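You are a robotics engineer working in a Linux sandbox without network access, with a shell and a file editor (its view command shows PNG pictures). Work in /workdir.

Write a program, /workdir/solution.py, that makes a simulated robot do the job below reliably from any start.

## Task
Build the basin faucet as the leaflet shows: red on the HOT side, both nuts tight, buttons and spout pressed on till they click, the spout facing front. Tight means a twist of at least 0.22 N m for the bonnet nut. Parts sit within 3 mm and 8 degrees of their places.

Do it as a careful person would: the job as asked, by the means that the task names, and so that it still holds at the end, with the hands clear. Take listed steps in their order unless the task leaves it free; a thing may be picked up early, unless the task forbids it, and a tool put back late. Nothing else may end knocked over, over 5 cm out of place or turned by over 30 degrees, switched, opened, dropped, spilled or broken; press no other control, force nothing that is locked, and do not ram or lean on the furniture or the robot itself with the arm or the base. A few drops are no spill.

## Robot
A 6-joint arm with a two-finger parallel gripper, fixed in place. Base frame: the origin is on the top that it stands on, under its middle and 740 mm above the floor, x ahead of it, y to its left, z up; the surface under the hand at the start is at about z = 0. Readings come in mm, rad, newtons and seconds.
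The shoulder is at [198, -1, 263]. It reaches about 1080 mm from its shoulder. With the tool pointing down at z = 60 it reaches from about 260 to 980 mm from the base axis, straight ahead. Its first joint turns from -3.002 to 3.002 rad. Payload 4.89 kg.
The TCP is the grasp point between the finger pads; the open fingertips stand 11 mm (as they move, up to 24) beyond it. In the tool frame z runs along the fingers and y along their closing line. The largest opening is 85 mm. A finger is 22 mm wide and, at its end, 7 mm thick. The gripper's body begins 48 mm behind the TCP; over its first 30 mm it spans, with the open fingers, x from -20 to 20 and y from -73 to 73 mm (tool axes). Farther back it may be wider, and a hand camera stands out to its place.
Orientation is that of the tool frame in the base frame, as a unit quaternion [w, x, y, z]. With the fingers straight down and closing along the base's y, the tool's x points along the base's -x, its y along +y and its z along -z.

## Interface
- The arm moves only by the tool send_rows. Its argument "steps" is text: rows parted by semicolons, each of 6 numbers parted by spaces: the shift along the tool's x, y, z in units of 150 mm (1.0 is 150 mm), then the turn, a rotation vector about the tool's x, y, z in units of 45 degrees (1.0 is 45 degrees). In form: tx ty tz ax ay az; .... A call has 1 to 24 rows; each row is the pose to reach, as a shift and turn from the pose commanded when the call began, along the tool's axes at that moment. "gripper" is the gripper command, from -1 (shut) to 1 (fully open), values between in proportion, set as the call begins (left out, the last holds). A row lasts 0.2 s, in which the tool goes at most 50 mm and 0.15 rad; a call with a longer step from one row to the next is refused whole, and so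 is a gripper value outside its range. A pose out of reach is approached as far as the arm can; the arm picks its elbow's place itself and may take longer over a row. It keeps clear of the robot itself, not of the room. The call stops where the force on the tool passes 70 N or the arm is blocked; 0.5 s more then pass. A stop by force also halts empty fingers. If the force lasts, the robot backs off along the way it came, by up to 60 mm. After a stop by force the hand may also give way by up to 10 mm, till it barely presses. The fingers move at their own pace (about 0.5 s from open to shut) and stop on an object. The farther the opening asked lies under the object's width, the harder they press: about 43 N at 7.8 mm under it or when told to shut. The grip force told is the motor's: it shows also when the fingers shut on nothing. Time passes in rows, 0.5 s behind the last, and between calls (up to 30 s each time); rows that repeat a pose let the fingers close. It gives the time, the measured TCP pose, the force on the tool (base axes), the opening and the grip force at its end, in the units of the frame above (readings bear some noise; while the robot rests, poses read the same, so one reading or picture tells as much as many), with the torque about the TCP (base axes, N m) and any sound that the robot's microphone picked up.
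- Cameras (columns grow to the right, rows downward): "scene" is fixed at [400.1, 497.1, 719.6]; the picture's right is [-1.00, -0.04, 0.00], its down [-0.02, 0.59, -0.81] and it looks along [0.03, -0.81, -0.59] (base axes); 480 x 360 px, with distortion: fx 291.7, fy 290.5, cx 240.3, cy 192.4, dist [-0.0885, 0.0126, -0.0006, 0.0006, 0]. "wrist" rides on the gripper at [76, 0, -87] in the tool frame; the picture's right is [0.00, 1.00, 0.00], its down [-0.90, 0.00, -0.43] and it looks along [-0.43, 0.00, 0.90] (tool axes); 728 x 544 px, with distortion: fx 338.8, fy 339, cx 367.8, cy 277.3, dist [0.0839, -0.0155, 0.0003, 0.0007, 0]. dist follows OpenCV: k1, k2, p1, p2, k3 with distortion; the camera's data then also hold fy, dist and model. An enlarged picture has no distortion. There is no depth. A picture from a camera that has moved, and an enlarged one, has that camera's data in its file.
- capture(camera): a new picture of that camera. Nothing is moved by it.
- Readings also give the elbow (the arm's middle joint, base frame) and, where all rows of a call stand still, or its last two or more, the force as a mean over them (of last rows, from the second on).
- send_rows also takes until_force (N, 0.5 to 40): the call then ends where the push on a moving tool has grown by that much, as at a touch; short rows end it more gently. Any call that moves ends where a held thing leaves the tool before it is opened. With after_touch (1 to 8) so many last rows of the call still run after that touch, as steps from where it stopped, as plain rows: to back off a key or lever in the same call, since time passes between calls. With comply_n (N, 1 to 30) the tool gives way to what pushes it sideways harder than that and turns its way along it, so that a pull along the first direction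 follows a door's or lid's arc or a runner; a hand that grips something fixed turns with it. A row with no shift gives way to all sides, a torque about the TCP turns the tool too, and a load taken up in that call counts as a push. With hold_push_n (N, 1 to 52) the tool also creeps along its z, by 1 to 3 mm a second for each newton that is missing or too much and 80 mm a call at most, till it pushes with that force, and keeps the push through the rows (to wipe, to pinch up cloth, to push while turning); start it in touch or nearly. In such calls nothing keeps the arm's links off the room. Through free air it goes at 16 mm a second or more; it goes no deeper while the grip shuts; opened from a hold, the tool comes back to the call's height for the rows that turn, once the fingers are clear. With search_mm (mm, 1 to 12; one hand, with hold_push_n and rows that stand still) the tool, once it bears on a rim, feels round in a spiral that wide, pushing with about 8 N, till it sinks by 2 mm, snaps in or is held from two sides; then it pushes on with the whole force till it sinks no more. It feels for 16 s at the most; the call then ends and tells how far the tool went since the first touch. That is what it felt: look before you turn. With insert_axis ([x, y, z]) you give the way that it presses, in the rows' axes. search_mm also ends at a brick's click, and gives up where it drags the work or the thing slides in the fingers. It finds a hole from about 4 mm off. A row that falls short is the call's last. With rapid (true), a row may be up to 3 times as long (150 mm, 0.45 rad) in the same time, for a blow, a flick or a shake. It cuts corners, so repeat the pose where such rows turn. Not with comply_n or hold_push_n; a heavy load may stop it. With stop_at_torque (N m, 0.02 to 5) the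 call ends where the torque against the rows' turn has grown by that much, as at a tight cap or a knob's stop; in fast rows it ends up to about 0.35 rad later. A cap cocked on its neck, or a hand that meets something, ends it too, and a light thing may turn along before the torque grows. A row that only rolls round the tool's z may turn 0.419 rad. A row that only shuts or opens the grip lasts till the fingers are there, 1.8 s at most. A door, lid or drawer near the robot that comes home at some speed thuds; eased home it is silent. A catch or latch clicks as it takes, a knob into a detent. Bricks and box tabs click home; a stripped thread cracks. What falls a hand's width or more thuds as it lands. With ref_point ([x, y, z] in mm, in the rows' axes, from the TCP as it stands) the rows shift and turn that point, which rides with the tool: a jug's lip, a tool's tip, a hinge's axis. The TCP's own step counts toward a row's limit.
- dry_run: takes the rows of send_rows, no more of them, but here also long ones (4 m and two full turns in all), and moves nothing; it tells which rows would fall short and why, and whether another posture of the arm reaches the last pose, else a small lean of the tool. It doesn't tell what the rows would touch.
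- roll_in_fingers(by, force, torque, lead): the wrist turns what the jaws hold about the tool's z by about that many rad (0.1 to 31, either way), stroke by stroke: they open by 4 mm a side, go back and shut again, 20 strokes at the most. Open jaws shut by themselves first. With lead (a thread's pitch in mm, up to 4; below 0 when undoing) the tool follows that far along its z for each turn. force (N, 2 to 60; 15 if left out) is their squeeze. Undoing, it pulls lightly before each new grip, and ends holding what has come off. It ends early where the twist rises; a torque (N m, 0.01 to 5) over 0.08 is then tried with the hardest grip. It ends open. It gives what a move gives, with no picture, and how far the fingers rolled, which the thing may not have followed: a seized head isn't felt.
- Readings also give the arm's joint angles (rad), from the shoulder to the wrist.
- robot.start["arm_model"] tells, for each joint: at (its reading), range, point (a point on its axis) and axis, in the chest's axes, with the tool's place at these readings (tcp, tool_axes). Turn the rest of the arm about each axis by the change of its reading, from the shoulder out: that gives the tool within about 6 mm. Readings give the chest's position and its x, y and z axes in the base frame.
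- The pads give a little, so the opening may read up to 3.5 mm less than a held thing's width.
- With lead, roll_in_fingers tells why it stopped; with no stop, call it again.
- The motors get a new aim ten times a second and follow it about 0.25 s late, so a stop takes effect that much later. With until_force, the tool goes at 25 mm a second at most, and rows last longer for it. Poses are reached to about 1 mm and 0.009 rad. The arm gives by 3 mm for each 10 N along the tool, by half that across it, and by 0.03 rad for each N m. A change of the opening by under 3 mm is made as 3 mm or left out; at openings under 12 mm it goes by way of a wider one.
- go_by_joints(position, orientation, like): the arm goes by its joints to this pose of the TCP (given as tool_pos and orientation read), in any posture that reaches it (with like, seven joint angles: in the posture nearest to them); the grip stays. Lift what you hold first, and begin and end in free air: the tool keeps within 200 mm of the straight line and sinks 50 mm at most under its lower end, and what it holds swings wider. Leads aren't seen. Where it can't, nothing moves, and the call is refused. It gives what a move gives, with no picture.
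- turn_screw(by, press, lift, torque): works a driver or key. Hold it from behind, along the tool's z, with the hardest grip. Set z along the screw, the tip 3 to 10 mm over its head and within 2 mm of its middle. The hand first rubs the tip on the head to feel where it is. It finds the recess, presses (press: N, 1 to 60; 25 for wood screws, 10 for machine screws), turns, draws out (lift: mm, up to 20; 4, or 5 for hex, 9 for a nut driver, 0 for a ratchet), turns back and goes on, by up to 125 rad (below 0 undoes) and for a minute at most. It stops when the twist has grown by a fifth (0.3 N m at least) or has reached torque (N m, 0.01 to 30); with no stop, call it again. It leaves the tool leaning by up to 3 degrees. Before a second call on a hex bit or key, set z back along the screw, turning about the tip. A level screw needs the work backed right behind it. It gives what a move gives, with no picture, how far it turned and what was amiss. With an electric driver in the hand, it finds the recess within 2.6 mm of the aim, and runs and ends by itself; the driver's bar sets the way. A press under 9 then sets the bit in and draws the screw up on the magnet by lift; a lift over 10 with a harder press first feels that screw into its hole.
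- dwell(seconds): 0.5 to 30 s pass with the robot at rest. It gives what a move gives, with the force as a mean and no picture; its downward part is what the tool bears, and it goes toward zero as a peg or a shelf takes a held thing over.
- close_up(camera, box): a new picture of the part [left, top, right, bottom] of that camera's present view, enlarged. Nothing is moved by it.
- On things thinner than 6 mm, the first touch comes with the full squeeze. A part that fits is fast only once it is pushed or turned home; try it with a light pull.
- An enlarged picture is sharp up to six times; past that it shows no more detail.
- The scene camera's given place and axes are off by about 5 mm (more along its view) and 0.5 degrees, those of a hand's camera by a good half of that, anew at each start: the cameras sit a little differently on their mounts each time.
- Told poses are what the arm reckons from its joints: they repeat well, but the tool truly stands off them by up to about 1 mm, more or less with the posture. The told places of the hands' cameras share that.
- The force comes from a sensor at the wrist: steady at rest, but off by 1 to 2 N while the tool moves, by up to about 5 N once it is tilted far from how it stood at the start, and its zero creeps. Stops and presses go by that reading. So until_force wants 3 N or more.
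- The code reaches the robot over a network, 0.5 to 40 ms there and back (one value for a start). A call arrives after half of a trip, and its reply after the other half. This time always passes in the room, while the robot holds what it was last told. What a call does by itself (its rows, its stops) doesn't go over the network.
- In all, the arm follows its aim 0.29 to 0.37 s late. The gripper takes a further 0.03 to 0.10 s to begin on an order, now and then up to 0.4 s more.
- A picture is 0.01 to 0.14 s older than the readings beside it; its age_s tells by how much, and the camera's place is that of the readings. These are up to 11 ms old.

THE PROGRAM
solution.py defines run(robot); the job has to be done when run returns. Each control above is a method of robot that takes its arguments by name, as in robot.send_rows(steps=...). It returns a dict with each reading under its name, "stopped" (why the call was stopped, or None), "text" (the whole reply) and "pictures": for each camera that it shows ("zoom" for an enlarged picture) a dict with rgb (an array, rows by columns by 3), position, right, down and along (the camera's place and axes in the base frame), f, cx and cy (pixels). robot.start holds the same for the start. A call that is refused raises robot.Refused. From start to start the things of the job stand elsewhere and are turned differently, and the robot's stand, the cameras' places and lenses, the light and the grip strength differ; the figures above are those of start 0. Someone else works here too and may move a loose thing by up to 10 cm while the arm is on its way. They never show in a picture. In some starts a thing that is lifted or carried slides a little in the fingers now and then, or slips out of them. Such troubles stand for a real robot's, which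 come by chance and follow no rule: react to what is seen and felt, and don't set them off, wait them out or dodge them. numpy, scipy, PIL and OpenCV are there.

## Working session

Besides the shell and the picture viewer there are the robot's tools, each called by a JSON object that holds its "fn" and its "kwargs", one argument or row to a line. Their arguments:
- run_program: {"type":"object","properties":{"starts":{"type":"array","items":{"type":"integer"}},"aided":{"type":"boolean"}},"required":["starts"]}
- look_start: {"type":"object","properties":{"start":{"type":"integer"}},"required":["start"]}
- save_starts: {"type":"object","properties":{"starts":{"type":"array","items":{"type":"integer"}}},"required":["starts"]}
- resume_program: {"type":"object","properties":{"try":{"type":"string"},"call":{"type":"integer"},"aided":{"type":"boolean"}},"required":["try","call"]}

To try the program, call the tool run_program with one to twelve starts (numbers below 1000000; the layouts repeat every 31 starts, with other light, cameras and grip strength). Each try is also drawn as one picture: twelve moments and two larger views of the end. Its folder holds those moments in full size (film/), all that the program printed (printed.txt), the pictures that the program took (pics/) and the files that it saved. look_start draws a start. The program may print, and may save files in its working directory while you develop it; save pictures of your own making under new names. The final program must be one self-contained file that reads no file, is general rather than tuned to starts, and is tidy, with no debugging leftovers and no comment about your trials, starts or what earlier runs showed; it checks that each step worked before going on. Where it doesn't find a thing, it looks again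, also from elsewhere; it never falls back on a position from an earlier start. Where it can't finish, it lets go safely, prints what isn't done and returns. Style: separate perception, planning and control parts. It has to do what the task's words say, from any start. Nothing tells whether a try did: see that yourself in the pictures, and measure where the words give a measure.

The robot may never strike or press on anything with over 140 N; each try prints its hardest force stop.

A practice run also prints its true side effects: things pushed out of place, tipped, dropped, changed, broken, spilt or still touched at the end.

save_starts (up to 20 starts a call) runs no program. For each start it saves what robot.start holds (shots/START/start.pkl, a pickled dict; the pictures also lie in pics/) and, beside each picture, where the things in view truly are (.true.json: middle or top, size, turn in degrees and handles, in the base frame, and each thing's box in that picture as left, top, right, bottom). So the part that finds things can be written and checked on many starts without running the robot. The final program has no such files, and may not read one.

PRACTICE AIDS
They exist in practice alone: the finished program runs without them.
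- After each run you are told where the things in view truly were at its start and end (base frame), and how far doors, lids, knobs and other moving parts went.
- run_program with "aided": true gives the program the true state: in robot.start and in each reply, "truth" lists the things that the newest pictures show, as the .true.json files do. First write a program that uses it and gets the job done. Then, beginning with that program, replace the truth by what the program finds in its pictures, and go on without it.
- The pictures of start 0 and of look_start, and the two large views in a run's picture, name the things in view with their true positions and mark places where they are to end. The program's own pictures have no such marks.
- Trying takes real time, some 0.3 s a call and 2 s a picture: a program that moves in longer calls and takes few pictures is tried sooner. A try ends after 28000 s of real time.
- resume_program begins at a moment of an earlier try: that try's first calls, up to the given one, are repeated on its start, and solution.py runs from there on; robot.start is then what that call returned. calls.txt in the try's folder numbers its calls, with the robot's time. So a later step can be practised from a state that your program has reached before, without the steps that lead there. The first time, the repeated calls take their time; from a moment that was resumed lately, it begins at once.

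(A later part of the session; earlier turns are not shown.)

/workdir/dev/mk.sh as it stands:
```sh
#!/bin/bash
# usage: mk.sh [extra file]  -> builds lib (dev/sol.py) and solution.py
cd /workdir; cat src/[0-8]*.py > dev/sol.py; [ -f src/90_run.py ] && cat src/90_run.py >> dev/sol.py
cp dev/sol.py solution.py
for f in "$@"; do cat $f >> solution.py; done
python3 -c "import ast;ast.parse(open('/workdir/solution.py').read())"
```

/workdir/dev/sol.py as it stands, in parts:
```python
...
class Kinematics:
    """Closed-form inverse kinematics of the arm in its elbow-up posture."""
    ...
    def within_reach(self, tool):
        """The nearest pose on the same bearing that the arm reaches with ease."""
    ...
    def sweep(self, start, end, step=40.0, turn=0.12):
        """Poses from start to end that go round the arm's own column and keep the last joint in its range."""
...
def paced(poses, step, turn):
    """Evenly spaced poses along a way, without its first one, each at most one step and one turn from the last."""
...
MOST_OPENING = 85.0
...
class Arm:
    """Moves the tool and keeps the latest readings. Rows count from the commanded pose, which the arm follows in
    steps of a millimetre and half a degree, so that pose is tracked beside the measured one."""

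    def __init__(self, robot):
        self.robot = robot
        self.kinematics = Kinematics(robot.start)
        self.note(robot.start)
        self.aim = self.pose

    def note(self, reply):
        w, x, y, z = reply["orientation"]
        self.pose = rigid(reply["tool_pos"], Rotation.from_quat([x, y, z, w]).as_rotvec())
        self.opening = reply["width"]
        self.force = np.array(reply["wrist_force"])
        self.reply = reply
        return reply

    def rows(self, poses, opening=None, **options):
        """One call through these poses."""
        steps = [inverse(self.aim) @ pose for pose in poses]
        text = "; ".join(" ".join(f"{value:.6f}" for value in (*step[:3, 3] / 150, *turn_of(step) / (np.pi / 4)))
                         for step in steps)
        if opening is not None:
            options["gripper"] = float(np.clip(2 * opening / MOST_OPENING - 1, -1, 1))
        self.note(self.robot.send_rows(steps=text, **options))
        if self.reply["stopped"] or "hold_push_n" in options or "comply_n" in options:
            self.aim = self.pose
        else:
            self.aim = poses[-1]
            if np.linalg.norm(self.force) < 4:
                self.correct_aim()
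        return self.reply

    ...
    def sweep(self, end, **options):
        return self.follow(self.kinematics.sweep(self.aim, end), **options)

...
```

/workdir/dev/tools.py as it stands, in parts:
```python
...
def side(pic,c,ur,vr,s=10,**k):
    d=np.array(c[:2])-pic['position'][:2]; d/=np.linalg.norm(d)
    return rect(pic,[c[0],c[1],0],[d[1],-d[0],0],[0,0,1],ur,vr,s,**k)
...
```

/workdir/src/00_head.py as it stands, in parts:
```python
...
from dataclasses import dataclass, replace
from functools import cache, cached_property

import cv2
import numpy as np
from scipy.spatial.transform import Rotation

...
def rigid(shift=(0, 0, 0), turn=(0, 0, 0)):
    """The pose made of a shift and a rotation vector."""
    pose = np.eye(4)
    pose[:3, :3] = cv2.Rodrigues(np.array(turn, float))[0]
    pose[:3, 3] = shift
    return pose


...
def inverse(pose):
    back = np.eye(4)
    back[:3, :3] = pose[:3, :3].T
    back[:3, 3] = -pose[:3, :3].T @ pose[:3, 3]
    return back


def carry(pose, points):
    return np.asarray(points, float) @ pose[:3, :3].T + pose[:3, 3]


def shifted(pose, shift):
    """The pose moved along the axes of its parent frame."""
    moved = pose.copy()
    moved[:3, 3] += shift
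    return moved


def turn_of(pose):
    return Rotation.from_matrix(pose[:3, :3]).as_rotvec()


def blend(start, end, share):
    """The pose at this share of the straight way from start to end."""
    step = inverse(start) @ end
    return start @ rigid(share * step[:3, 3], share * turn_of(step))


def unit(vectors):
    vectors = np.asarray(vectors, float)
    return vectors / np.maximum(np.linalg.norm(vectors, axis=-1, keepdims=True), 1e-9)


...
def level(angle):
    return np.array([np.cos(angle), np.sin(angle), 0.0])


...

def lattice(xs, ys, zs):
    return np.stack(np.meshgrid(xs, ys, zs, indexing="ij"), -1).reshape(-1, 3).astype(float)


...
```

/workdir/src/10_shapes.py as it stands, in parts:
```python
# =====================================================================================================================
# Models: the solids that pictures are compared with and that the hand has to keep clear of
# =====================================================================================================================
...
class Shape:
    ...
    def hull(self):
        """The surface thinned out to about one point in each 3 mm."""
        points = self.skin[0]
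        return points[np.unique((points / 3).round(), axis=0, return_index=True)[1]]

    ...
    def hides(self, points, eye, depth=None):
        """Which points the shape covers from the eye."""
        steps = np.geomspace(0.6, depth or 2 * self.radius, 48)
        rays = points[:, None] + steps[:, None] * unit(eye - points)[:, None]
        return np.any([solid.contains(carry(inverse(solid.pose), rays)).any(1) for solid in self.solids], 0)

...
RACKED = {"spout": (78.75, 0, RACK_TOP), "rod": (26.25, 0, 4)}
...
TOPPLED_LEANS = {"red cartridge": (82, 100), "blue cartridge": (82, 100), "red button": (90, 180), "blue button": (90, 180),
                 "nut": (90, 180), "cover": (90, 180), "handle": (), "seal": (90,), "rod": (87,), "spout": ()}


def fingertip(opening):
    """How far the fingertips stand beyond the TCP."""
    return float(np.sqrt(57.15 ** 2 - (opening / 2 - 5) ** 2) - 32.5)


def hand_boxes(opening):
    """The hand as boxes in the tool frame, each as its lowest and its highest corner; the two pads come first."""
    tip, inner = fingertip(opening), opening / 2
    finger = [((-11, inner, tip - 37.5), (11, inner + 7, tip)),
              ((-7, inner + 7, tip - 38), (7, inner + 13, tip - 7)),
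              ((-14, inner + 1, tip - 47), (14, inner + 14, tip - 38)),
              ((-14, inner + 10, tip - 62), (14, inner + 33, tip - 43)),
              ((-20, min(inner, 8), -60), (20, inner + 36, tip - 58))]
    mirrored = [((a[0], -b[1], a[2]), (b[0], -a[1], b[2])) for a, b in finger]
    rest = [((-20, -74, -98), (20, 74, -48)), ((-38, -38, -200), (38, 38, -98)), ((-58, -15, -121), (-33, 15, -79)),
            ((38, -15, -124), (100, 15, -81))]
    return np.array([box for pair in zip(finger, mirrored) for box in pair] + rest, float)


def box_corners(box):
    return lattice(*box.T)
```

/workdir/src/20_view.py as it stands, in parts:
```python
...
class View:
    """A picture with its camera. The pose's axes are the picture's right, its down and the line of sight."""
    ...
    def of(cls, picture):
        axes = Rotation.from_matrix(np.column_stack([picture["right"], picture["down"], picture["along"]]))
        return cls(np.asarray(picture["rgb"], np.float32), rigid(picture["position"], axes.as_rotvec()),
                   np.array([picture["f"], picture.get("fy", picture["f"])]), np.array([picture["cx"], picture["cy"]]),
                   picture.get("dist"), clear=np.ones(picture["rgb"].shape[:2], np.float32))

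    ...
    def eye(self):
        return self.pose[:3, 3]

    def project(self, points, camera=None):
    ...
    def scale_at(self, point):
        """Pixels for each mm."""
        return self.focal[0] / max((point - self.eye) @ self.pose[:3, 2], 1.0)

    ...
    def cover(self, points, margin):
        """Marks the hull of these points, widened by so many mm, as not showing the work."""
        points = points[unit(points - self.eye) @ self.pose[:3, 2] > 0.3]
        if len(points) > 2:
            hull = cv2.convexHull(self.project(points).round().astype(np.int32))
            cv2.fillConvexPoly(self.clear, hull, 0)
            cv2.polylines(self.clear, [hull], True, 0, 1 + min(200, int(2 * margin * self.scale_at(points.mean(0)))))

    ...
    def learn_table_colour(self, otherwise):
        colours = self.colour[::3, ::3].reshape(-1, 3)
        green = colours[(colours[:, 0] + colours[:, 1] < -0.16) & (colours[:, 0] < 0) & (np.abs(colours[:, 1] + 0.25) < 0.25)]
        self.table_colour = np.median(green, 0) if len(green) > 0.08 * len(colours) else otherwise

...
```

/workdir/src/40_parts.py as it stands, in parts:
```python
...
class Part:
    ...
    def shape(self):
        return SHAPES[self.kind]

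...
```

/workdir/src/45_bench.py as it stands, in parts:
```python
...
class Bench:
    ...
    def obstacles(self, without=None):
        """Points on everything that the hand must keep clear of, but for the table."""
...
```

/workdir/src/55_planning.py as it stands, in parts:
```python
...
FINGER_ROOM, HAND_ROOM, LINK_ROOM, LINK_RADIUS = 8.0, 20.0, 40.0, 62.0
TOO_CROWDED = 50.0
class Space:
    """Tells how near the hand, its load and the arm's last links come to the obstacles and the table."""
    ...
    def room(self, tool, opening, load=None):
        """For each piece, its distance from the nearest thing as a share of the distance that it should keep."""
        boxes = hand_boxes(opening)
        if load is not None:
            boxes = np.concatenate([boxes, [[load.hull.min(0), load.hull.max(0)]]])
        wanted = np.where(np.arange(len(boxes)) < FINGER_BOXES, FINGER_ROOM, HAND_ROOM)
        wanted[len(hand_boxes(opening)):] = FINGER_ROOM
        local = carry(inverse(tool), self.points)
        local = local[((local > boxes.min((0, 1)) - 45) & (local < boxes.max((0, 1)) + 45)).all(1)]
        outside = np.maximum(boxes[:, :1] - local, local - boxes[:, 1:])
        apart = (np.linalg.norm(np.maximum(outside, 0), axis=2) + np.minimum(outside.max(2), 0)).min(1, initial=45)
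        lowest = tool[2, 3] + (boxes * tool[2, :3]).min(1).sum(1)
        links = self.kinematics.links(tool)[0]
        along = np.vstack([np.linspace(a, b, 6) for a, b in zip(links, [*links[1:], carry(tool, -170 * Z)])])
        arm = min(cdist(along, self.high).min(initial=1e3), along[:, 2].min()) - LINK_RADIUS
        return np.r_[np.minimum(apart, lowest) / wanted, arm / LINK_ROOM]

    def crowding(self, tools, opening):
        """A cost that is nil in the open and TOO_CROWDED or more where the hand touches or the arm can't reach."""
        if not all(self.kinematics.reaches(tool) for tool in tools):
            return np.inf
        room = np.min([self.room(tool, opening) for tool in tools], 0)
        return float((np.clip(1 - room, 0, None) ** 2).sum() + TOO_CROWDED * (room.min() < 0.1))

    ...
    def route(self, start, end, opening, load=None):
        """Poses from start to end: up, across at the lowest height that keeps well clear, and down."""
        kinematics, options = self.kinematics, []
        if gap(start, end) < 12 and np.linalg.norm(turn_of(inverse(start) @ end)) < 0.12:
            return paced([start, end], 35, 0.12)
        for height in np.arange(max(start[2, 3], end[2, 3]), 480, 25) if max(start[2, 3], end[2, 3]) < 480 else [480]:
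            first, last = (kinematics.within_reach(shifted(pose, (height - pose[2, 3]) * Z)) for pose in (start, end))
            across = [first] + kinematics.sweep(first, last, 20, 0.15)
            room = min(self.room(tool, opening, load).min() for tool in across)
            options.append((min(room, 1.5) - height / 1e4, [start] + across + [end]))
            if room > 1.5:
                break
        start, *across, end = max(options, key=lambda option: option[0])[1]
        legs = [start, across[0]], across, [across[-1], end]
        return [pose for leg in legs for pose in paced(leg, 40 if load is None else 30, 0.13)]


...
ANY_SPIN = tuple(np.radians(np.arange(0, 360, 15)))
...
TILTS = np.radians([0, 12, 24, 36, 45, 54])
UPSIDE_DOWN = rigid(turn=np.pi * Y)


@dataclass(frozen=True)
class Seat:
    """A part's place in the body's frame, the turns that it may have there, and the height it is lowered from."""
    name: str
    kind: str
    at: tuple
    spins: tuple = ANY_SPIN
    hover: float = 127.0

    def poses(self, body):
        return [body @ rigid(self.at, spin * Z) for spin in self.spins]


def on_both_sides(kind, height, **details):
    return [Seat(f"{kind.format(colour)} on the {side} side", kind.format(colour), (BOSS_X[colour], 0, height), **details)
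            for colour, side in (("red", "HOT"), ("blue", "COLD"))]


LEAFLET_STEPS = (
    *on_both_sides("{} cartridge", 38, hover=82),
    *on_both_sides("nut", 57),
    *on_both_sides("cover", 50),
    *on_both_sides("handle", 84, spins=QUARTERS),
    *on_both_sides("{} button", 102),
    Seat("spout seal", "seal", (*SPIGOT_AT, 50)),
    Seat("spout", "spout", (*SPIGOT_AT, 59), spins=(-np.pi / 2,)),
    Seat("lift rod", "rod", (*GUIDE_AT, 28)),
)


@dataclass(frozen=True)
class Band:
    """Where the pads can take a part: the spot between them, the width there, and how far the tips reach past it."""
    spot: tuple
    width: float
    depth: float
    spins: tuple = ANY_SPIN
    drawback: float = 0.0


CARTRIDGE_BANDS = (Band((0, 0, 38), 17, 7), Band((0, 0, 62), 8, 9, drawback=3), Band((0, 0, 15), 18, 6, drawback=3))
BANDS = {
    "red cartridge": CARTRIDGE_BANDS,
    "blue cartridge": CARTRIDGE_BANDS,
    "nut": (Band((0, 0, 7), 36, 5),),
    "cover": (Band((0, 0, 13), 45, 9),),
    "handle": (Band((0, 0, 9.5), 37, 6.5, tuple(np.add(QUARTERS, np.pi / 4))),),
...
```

```bash
cd /workdir && python3 - <<'E'
p='/workdir/src/55_planning.py'; s=open(p).read()
s=s[:s.index('@dataclass\nclass Grasp:')]
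s+='''@dataclass
class Grasp:
    """A part as it sits in the tool's frame, its width there and the opening with which the hand comes for it."""
    load: Part
    width: float
    cost: float
    opening: float = MOST_OPENING

    def tool_for(self, pose):
        return pose @ inverse(self.load.pose)


@dataclass
class Placing:
    """Where a held part is to go, and the opening that lets go of it there."""
    pose: np.ndarray
    cost: float
    opening: float
    on_seat: bool = True


def grasps_of(part, tilt):
    """The grasps that lean so far from the part's axis, with level fingertips that stay above the ground."""
    ground = part.hull[:, 2].min()
    for band in BANDS[part.kind]:
        for spin, lean, aside in product(band.spins, {tilt, -tilt}, (0, 6, -6) if tilt else (0,)):
            pose = rigid(band.spot, spin * Z) @ rigid(turn=lean * Y) @ UPSIDE_DOWN
            rise_x, rise_y, rise_z, height = (part.pose @ pose)[2]
            if rise_z < -STEEP and abs(rise_y) < 0.2:
                spare = height - ground - 1.8 + aside * rise_x - 11 * abs(rise_x) - (band.width / 2 + 7) * abs(rise_y)
                depth = min(band.depth, spare / -rise_z)
                if depth > 1:
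                    held = inverse(pose @ rigid((aside, 0, depth - fingertip(band.width))))
                    cost = band.drawback + TILT_COST * tilt + 2 * (1 - depth / band.depth) + abs(aside) / 12
                    yield Grasp(Part(part.kind, held), band.width, cost)


def standoff(tool, part, room=25.0):
    """The tool drawn back along its axis till the fingertips are so far clear of the part."""
    return tool @ rigid((0, 0, min(0.0, carry(inverse(tool), part.hull)[:, 2].min() - fingertip(10) - room)))


class Planner:
    """Chooses grasps and places among the things on the bench."""

    def __init__(self, bench, kinematics, tool, without=None):
        self.bench, self.kinematics, self.roll = bench, kinematics, kinematics.roll(tool)
        self.space = Space(bench.obstacles(without), kinematics)

    def awkwardness(self, tool, opening):
        return self.space.crowding([tool], opening) + 0.1 * abs(self.kinematics.roll(tool) - self.roll)

    def access(self, tool, part, width):
        """The cost of bringing the open hand round a part or away from it, and the best opening for that."""
        outer = standoff(tool, part)
        way = [blend(tool, outer, share) for share in (0, 0.33, 0.67, 1)]
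        own = Space(part.hull, self.kinematics)
        cost, opening = min(((self.space.crowding(way, width + 2 * margin) + 2 * (1 - margin / 9) ** 2, width + 2 * margin)
                             for margin in (9, 6, 4, 2.5)
                             if all(own.room(pose, width + 2 * margin).min() > 0.1 for pose in way)), default=(np.inf, 0))
        if cost < TOO_CROWDED:
            above = [self.kinematics.within_reach(shifted(pose, height * Z))
                     for pose in (tool, outer) for height in (30, 60, 100, 150)]
            cost += self.space.crowding(above, opening)
        return cost, opening

    def best_of(self, grasp, targets):
        tools = [(grasp.tool_for(target), target) for target in targets]
        options = [(self.awkwardness(tool, grasp.width), tool, target) for tool, target in tools if tool[2, 2] < -STEEP]
        placings = []
        for cost, tool, target in sorted(options, key=lambda option: option[0])[:6]:
            if cost < TOO_CROWDED:
                more, opening = self.access(tool, Part(grasp.load.kind, target), grasp.width)
                placings.append(Placing(target, cost + more, opening))
        return min((placing for placing in placings if placing.cost < TOO_CROWDED), key=by_cost, default=None)

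    def free_spot(self, near):
        spots = carry(self.bench.body, lattice(np.arange(-400, 401, 40), np.arange(-240, 161, 40), [0]))
        free = np.minimum(cdist(spots[:, :2], self.space.points[::3, :2]).min(1), 130)
        out = np.linalg.norm((spots - self.kinematics.shoulder)[:, :2], axis=1)
        return spots[np.argmax(4 * free - np.linalg.norm(spots - near, axis=1) - 5 * np.maximum(np.abs(out - 540) - 110, 0))]

    def on_table(self, grasp, near):
        """Where a held part can be set down to be taken anew: upright if the grasp allows it, else on its side."""
        spot, load = self.free_spot(near), grasp.load
        tips = carry(inverse(load.pose), np.vstack([box_corners(box) for box in hand_boxes(grasp.width)[:2]]))
        closing = unit(load.pose[1, :3] * [1, 1, 0])
        for leans in [(0,), (np.pi / 2, -np.pi / 2)][load.kind in RACKED:]:
            targets = []
            for lean in leans:
                pose = rigid(turn=lean * closing)
                lift = max(-carry(pose, load.shape.hull)[:, 2].min(), 1.8 - carry(pose, tips)[:, 2].min())
                targets += [rigid(spot + lift * Z, spin * Z) @ pose for spin in ANY_SPIN]
            placing = self.best_of(grasp, targets)
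            if placing is not None:
                return replace(placing, cost=placing.cost + 10 + 10 * leans[0], on_seat=False)
        return None

    def placing(self, grasp, seat, near):
        return self.best_of(grasp, seat.poses(self.bench.body)) or self.on_table(grasp, near)

    def ways_to_take(self, part, tilt):
        options = [replace(grasp, cost=grasp.cost + self.awkwardness(grasp.tool_for(part.pose), grasp.width + 8))
                   for grasp in grasps_of(part, tilt)]
        usable = []
        for grasp in sorted((grasp for grasp in options if grasp.cost < 2 * TOO_CROWDED), key=by_cost)[:10]:
            tool = grasp.tool_for(part.pose)
            cost, opening = self.access(tool, part, grasp.width)
            cost += 2 * self.space.hides(part.middle, carry(standoff(tool, part), CAMERA_AT))
            if cost < TOO_CROWDED:
                usable.append(replace(grasp, cost=grasp.cost + cost, opening=opening))
        return sorted(usable, key=by_cost)

    def grasps(self, part, seat):
        """The grasps by which a part can be brought to its seat, or else to the table; the best first."""
        plans = []
        for tilt in TILTS if part.lean < 2.2 else np.pi - TILTS[::-1]:
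            if any(plan.cost < TILT_COST * tilt + 5 for plan in plans):
                break
            for grasp in self.ways_to_take(part, tilt)[:3]:
                placing = self.placing(grasp, seat, part.middle)
                if placing is not None:
                    plans.append(replace(grasp, cost=grasp.cost + placing.cost))
        return sorted(plans, key=by_cost)

    def wrench_arc(self, position, opening):
        """The last joint's angles between which the hand can swing freely while pointing down at a place."""
        rolls = np.arange(-2.8, 2.81, 0.1)
        costs = np.array([self.space.crowding([self.kinematics.pose(position, -Z, roll)], opening) for roll in rolls])
        arcs = [(costs[first:first + length + 1].max() - 0.25 * length, rolls[first], rolls[first + length])
                for length in range(5, 26) for first in range(len(rolls) - length)]
        return min(arcs)[1:]


def by_cost(option):
    return option.cost


'''
s=s.replace("UPSIDE_DOWN = rigid(turn=np.pi * Y)\n","TILT_COST = 8.0\nSTEEP = 0.55  # the least downward share of the tool's axis\nUPSIDE_DOWN = rigid(turn=np.pi * Y)\n")
s=s.replace('''        if load is not None:
            boxes = np.concatenate([boxes, [[load.hull.min(0), load.hull.max(0)]]])
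        wanted = np.where(np.arange(len(boxes)) < FINGER_BOXES, FINGER_ROOM, HAND_ROOM)
        wanted[len(hand_boxes(opening)):] = FINGER_ROOM
''','''        wanted = np.where(np.arange(len(boxes)) < FINGER_BOXES, FINGER_ROOM, HAND_ROOM)
        if load is not None:
            boxes, wanted = np.concatenate([boxes, [[load.hull.min(0), load.hull.max(0)]]]), np.r_[wanted, FINGER_ROOM]
''')
s=s.replace('''        for height in np.arange(max(start[2, 3], end[2, 3]), 480, 25) if max(start[2, 3], end[2, 3]) < 480 else [480]:
''','''        for height in max(start[2, 3], end[2, 3]) + np.arange(0, 351, 25):
''')
s=s.replace("options.append((min(room, 1.5) - height / 1e4, [start] + across + [end]))\n            if room > 1.5:","options.append((room - height / 1e3, [start] + across + [end]))\n            if room > 1.2:")
open(p,'w').write(s)
p='/workdir/src/00_head.py'; s=open(p).read()
s=s.replace('from functools import cache, cached_property\n','from functools import cache, cached_property\nfrom itertools import product\n')
s=s.replace('from scipy.spatial.transform','from scipy.spatial.distance import cdist\nfrom scipy.spatial.transform')
open(p,'w').write(s)
p='/workdir/src/10_shapes.py'; s=open(p).read()
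s=s.replace('''def fingertip(opening):''','''MOST_OPENING, FINGER_BOXES, CAMERA_AT = 85.0, 10, (76, 0, -87)


def fingertip(opening):''')
s=s.replace('''"spout": ()}


MOST''','''"spout": ()}

MOST''')
s=s.replace('''def hand_boxes(opening):
    """The hand as boxes in the tool frame, each as its lowest and its highest corner; the two pads come first."""''','''@cache
def hand_boxes(opening):
    """The hand as boxes in the tool frame, each as its lowest and highest corner: pads, other finger links, the rest."""''')
open(p,'w').write(s)
E
cat > src/70_arm.py <<'E'
# =====================================================================================================================
# Control: the arm, the gripper and the hand camera
# =====================================================================================================================

AIM_STEP, AIM_TURN = 1.0, 0.009
USUAL_TABLE_COLOUR = np.array([-0.13, -0.26, 4.9])


class Arm:
    """Moves the tool and keeps the latest readings. Rows count from the commanded pose, which the arm follows in
    steps of a millimetre and half a degree, so that pose is tracked beside the measured one."""

    def __init__(self, robot):
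        self.robot = robot
        self.kinematics = Kinematics(robot.start)
        self.offset, self.sounds = np.zeros(3), []
        self.note(robot.start)
        self.aim = self.pose

    def note(self, reply):
        w, x, y, z = reply["orientation"]
        self.pose = rigid(reply["tool_pos"] + self.offset, Rotation.from_quat([x, y, z, w]).as_rotvec())
        self.opening, self.stopped = reply["width"], reply["stopped"]
        self.force, self.moment = np.array(reply["wrist_force"]), np.array(reply["moment"])
        self.sounds += [line for line in reply["text"].splitlines() if line.startswith("heard")]

    def heard(self, *words):
        return any(word in sound for word in words for sound in self.sounds)

    def adopt_offset(self, offset):
        self.offset, self.pose, self.aim = offset, shifted(self.pose, offset), shifted(self.aim, offset)

    def as_text(self, poses):
        steps = [inverse(self.aim) @ pose for pose in poses]
        return "; ".join(" ".join(f"{value:.6f}" for value in (*step[:3, 3] / 150, *turn_of(step) / (np.pi / 4)))
                         for step in steps)

    def rows(self, poses, opening=None, **options):
        """One call through these poses."""
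        if opening is not None:
            options["gripper"] = float(np.clip(2 * opening / MOST_OPENING - 1, -1, 1))
        reply = self.robot.send_rows(steps=self.as_text(poses), **options)
        self.note(reply)
        if "on the row's line" in reply["text"]:
            self.aim = min(paced([self.aim, *poses], 0.2, 0.002), key=lambda pose: separation(pose, self.pose))
        elif self.stopped or "hold_push_n" in options:
            self.aim = self.pose
        else:
            self.aim = poses[-1]
        if np.linalg.norm(self.force) < 4:
            self.stopped = self.stopped or ("fell short" if separation(self.aim, self.pose) > 8 else None)
            self.correct_aim()

    def correct_aim(self):
        shift, turn = self.pose[:3, 3] - self.aim[:3, 3], turn_of(self.pose @ inverse(self.aim))
        shift, turn = (off - np.clip(off, -most, most) for off, most in ((shift, 0.7 * AIM_STEP), (turn, 0.7 * AIM_TURN)))
        self.aim = rigid(self.aim[:3, 3] + shift, turn) @ shifted(self.aim, -self.aim[:3, 3])

    def follow(self, poses, opening=None, **options):
        """Goes through the poses and comes to rest; tells whether nothing stopped it."""
        poses = [*poses, poses[-1]]
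        for first in range(0, len(poses), 24):
            self.rows(poses[first:first + 24], opening, **options)
            if self.stopped:
                return False
        return True

    def line(self, end, step=35.0, **options):
        return self.follow(paced([self.aim, end], step, 0.12), **options)

    def shift(self, by, step=35.0, **options):
        return self.line(shifted(self.aim, by), step, **options)

    def grip(self, opening):
        self.rows([self.aim], opening)
        return self.opening

    def can_follow(self, poses):
        chosen = np.unique(np.linspace(0, len(poses) - 1, 24).round().astype(int))
        return not self.robot.dry_run(steps=self.as_text([poses[index] for index in chosen]))["would fall short"]


class Camera:
    """Takes pictures with the hand camera, corrected for the way it truly sits on its mount."""

    def __init__(self, robot, arm):
        self.robot, self.arm, self.mount = robot, arm, np.eye(4)
        self.scene, self.lens = (View.of(robot.start["pictures"][name]) for name in ("scene", "wrist"))
        self.scene.learn_table_colour(USUAL_TABLE_COLOUR)
        self.table_colour = self.scene.table_colour
        self.on_tool = inverse(arm.pose) @ self.lens.pose

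    def _view(self, picture):
        view = View.of(picture)
        view.pose = view.pose @ self.mount
        view.learn_table_colour(self.table_colour)
        return view

    def wide(self):
        view = self._view(self.robot.capture(camera="wrist")["pictures"]["wrist"])
        self.table_colour = view.table_colour
        self.mask_fingers(view, 2)
        return view

    def zoom(self, point, radius):
        """A close view of so many mm round a point."""
        lens = replace(self.lens, pose=self.arm.pose @ self.on_tool)
        size = np.array(lens.rgb.shape[1::-1])
        half = np.minimum(max(1.1 * radius * lens.scale_at(point), 45) * size / size[1], size / 2)
        middle = np.clip(lens.project(point), half, size - half)
        box = [float(edge) for edge in (*(middle - half), *(middle + half))]
        view = self._view(self.robot.close_up(camera="wrist", box=box)["pictures"]["zoom"])
        self.mask_fingers(view, 0.5)
        return view

    def mask_fingers(self, view, margin):
        for box in hand_boxes(round(self.arm.opening))[:FINGER_BOXES]:
            view.cover(carry(self.arm.pose, box_corners(box)), margin)


E
cat > dev/scan.py <<'E'
def run(robot):
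    arm=Arm(robot); kin=arm.kinematics
    print(kin.upper_arm,kin.forearm,kin.aside,kin.wrist,kin.tool)
    first=True
    for bearing in (-0.9,0.0,0.8):
        p0=kin.pose(kin.shoulder*[1,1,0]+450*level(bearing)+[0,0,360],-Z,0)
        arm.follow(kin.sweep(arm.aim,p0))
        for z in (25,90,160,240,320,400):
            out=[]
            for roll in (0,1.57,-1.57,2.9):
                ps=[kin.pose(kin.shoulder*[1,1,0]+r*level(bearing)+[0,0,z],-Z,roll) for r in range(380,150,-10)]
                r=robot.dry_run(steps=arm.as_text([kin.pose(p0[:3,3],-Z,roll)]+ps))
                if first: print({k:v for k,v in r.items() if k not in robot.start},r['text'][-600:]); first=False
                out.append(str(r.get('would fall short'))[:70])
            print(bearing,z,out)
E
python3 - <<'E'
p='/workdir/src/00_head.py'; s=open(p).read()
s=s.replace('''def lattice(''','''def separation(first, second):
    """How far two poses are apart, with a turn counted as its sweep at 100 mm."""
    step = inverse(first) @ second
    return float(np.linalg.norm(step[:3, 3]) + 100 * np.linalg.norm(cv2.Rodrigues(step[:3, :3])[0]))


def lattice(''')
open(p,'w').write(s)
E
dev/mk.sh dev/scan.py
```

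```text
(no output)
```

{"fn": "run_program", "kwargs": {
  "starts": [7]
}}

```text
start 7: the program ran to its end; ended at 9 s after 75 calls; force stops 0; side effects: none; picture: runs/016_start7/film.png
truly, at the start (base frame, mm): valve cartridge middle [813.0, -169.0, 37.0], turned -164.0 degrees; trim cover middle [518.0, -86.0, 17.0], turned 45.0 degrees; cross handle middle [253.0, -316.0, 9.0], turned -171.0 degrees; valve cartridge middle [835.0, -439.0, 37.0], turned -3.0 degrees; trim cover middle [343.0, -266.0, 17.0], turned 129.0 degrees; cross handle middle [278.0, -141.0, 9.0], turned -83.0 degrees; spout seal middle [881.0, 14.0, 5.0], turned 174.0 degrees; lift rod middle [725.0, -292.0, 63.0], turned 156.0 degrees; bonnet nut middle [689.0, -26.0, 7.0], turned -7.0 degrees; index button middle [420.0, -276.0, 8.0], turned 106.0 degrees; bonnet nut middle [731.0, -109.0, 7.0], turned -131.0 degrees; index button middle [478.0, -250.0, 8.0], turned -161.0 degrees; swan spout middle [659.0, -308.0, 98.0], turned -24.0 degrees; valve rack middle [749.0, -302.0, 22.0], turned 156.0 degrees; leaflet middle [526.0, -504.0, 133.0], turned 179.0 degrees
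truly, at the end (base frame, mm): valve cartridge middle [813.0, -169.0, 37.0], turned -164.0 degrees; trim cover middle [518.0, -86.0, 17.0], turned 45.0 degrees; valve cartridge middle [835.0, -439.0, 37.0], turned -3.0 degrees; spout seal middle [881.0, 14.0, 5.0], turned 174.0 degrees; bonnet nut middle [689.0, -26.0, 7.0], turned -7.0 degrees; bonnet nut middle [731.0, -109.0, 7.0], turned -131.0 degrees; swan spout middle [659.0, -308.0, 98.0], turned -24.0 degrees
, 20, 21, 22, 23, 24 (row 18: the arm would meet the robot's", "row 19, 20, 21, 22, 23, 24 (row 19: the arm would meet the robot's bod", "row 19, 20, 21, 22, 23, 24 (row 19: the arm would meet the robot's bod", 'row 15, 16, 17, 18, 19, 20, 21, 22, 23, 24 (row 15: joint 6 at its end']
0.0 240 ["row 21, 22, 23, 24 (row 21: the arm would meet the robot's body; short", "row 20, 21, 22, 23, 24 (row 20: the arm would meet the robot's body; s", "row 20, 21, 22, 23, 24 (row 20: the arm would meet the robot's body; s", 'row 15, 16, 17, 18, 19, 20, 21, 22, 23, 24 (row 15: joint 6 at its end']
0.0 320 ['None', "row 23, 24 (row 23: the arm would meet the robot's body; short by 13.0", "row 23, 24 (row 23: the arm would meet the robot's body; short by 13.0", 'row 15, 16, 17, 18, 19, 20, 21, 22, 23, 24 (row 15: joint 6 at its end']
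0.0 400 ['None', 'None', 'None', 'row 15, 16, 17, 18, 19, 20, 21, 22, 23, 24 (row 15: joint 6 at its end']
0.8 25 ['row 12, 13, 14, 15, 16, 17, 18, 19, 20, 21, 22, 23, 24 (row 12: the ar', 'row 12, 13, 14, 15, 16, 17, 18, 19, 20, 21, 22, 23, 24 (row 12: the ar', 'row 12, 13, 14, 15, 16, 17, 18, 19, 20, 21, 22, 23, 24 (row 12: the ar', 'row 12, 13, 14, 15, 16, 17, 18, 19, 20, 21, 22, 23, 24 (row 12: the ar']
0.8 90 ['row 14, 15, 16, 17, 18, 19, 20, 21, 22, 23, 24 (row 14: the arm would ', 'row 14, 15, 16, 17, 18, 19, 20, 21, 22, 23, 24 (row 14: the arm would ', 'row 14, 15, 16, 17, 18, 19, 20, 21, 22, 23, 24 (row 14: the arm would ', 'row 14, 15, 16, 17, 18, 19, 20, 21, 22, 23, 24 (row 14: the arm would ']
0.8 160 ["row 18, 19, 20, 21, 22, 23, 24 (row 18: the arm would meet the robot's", "row 19, 20, 21, 22, 23, 24 (row 19: the arm would meet the robot's bod", "row 19, 20, 21, 22, 23, 24 (row 19: the arm would meet the robot's bod", 'row 15, 16, 17, 18, 19, 20, 21, 22, 23, 24 (row 15: joint 6 at its end']
0.8 240 ["row 21, 22, 23, 24 (row 21: the arm would meet the robot's body; short", "row 20, 21, 22, 23, 24 (row 20: the arm would meet the robot's body; s", "row 20, 21, 22, 23, 24 (row 20: the arm would meet the robot's body; s", 'row 15, 16, 17, 18, 19, 20, 21, 22, 23, 24 (row 15: joint 6 at its end']
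0.8 320 ['None', "row 23, 24 (row 23: the arm would meet the robot's body; short by 13.0", "row 23, 24 (row 23: the arm would meet the robot's body; short by 13.0", 'row 15, 16, 17, 18, 19, 20, 21, 22, 23, 24 (row 15: joint 6 at its end']
0.8 400 ['None', 'None', 'None', 'row 15, 16, 17, 18, 19, 20, 21, 22, 23, 24 (row 15: joint 6 at its end']
```

```bash
cd /workdir && head -c 1500 runs/016_start7/printed.txt; echo; python3 - <<'E'
import re
for l in open('/workdir/runs/016_start7/printed.txt'):
    m=re.match(r'(-?[\d.]+) (\d+) (\[.*)',l)
    if m:
        out=eval(m.group(3)); 
        print(m.group(1),m.group(2),[ (380-10*(int(re.match(r'row (\d+)',o).group(1))-2), 'J6' if 'joint 6' in o else '') if o!='None' else None for o in out])
E
```

```text
425.00053474677867 391.97915402712744 133.93639999999996 100.01060999999997 242.00000476864562
{'would fall short': "row 12, 13, 14, 15, 16, 17, 18, 19, 20, 21, 22, 23, 24 (row 12: the arm would meet the robot's body; short by 4.0 mm and 0.0 rad; no clear posture reaches the last pose from here)"} would fall short: row 12, 13, 14, 15, 16, 17, 18, 19, 20, 21, 22, 23, 24 (row 12: the arm would meet the robot's body; short by 4.0 mm and 0.0 rad; no clear posture reaches the last pose from here)
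-0.9 25 ['row 12, 13, 14, 15, 16, 17, 18, 19, 20, 21, 22, 23, 24 (row 12: the ar', 'row 12, 13, 14, 15, 16, 17, 18, 19, 20, 21, 22, 23, 24 (row 12: the ar', 'row 12, 13, 14, 15, 16, 17, 18, 19, 20, 21, 22, 23, 24 (row 12: the ar', 'row 12, 13, 14, 15, 16, 17, 18, 19, 20, 21, 22, 23, 24 (row 12: the ar']
-0.9 90 ['row 14, 15, 16, 17, 18, 19, 20, 21, 22, 23, 24 (row 14: the arm would ', 'row 14, 15, 16, 17, 18, 19, 20, 21, 22, 23, 24 (row 14: the arm would ', 'row 14, 15, 16, 17, 18, 19, 20, 21, 22, 23, 24 (row 14: the arm would ', 'row 14, 15, 16, 17, 18, 19, 20, 21, 22, 23, 24 (row 14: the arm would ']
-0.9 160 ["row 18, 19, 20, 21, 22, 23, 24 (row 18: the arm would meet the robot's", "row 19, 20, 21, 22, 23, 24 (row 19: the arm would meet the robot's bod", "row 19, 20, 21, 22, 23, 24 (row 19: the arm would meet the robot's bod", 'row 15, 16, 17, 18, 19, 20, 21, 22, 23, 24 (row 15: joint 6 at its end']
-0.9 240 ["row 21, 22, 23, 24 (row 21: the arm would meet the robot's body; short", "ro
-0.9 25 [(280, ''), (280, ''), (280, ''), (280, '')]
-0.9 90 [(260, ''), (260, ''), (260, ''), (260, '')]
-0.9 160 [(220, ''), (210, ''), (210, ''), (250, 'J6')]
-0.9 240 [(190, ''), (200, ''), (200, ''), (250, 'J6')]
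-0.9 320 [None, (170, ''), (170, ''), (250, 'J6')]
-0.9 400 [None, None, None, (250, 'J6')]
0.0 25 [(280, ''), (280, ''), (280, ''), (280, '')]
0.0 90 [(260, ''), (260, ''), (260, ''), (260, '')]
0.0 160 [(220, ''), (210, ''), (210, ''), (250, 'J6')]
0.0 240 [(190, ''), (200, ''), (200, ''), (250, 'J6')]
0.0 320 [None, (170, ''), (170, ''), (250, 'J6')]
0.0 400 [None, None, None, (250, 'J6')]
0.8 25 [(280, ''), (280, ''), (280, ''), (280, '')]
0.8 90 [(260, ''), (260, ''), (260, ''), (260, '')]
0.8 160 [(220, ''), (210, ''), (210, ''), (250, 'J6')]
0.8 240 [(190, ''), (200, ''), (200, ''), (250, 'J6')]
0.8 320 [None, (170, ''), (170, ''), (250, 'J6')]
0.8 400 [None, None, None, (250, 'J6')]
```

```bash
cd /workdir && python3 - <<'E'
import pickle,numpy as np
Ls=pickle.load(open('dev/layouts.pkl','rb'))
R=[]
for k,(b,ts) in Ls.items():
    for t in ts:
        if t['name'] in('leaflet','valve rack'): continue
        R.append((round(np.hypot(t['centre'][0]-60,t['centre'][1])),k,t['name'],t['centre'][:2]))
R.sort(); print(*R[:14],sep='\n'); print(*R[-12:],sep='\n')
print(sorted((round(np.hypot(b[0,3]-60,b[1,3])),k) for k,(b,_) in Ls.items()))
E
```

```text
(215, 28, 'cross handle', [238.0, -121.0])
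(236, 15, 'trim cover', [212.0, -180.0])
(241, 29, 'trim cover', [250.0, -148.0])
(250, 13, 'trim cover', [227.0, -186.0])
(257, 25, 'cross handle', [257.0, -165.0])
(259, 12, 'bonnet nut', [270.0, -152.0])
(260, 7, 'cross handle', [278.0, -141.0])
(261, 3, 'trim cover', [247.0, -182.0])
(266, 23, 'cross handle', [177.0, -239.0])
(269, 8, 'trim cover', [283.0, -150.0])
(272, 27, 'bonnet nut', [332.0, 13.0])
(273, 1, 'cross handle', [264.0, -181.0])
(274, 13, 'trim cover', [62.0, -274.0])
(274, 18, 'bonnet nut', [328.0, -58.0])
(895, 21, 'lift rod', [867.0, -388.0])
(898, 5, 'valve cartridge', [939.0, -183.0])
(904, 27, 'trim cover', [931.0, -243.0])
(909, 16, 'lift rod', [346.0, 863.0])
(920, 1, 'spout seal', [920.0, -327.0])
(920, 2, 'valve cartridge', [889.0, -398.0])
(921, 23, 'spout seal', [910.0, -354.0])
(922, 8, 'spout seal', [951.0, -238.0])
(925, 14, 'valve cartridge', [959.0, -219.0])
(936, 18, 'trim cover', [939.0, -321.0])
(955, 6, 'spout seal', [979.0, -258.0])
(996, 10, 'spout seal', [916.0, -510.0])
[(265, 25), (297, 28), (377, 13), (459, 5), (459, 29), (464, 14), (464, 20), (464, 23), (466, 8), (475, 15), (475, 19), (485, 1), (510, 7), (548, 27), (549, 4), (549, 10), (549, 24), (549, 30), (553, 17), (553, 22), (553, 26), (556, 2), (556, 9), (556, 12), (559, 18), (560, 3), (563, 6), (564, 21), (567, 11), (571, 0), (581, 16)]
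```

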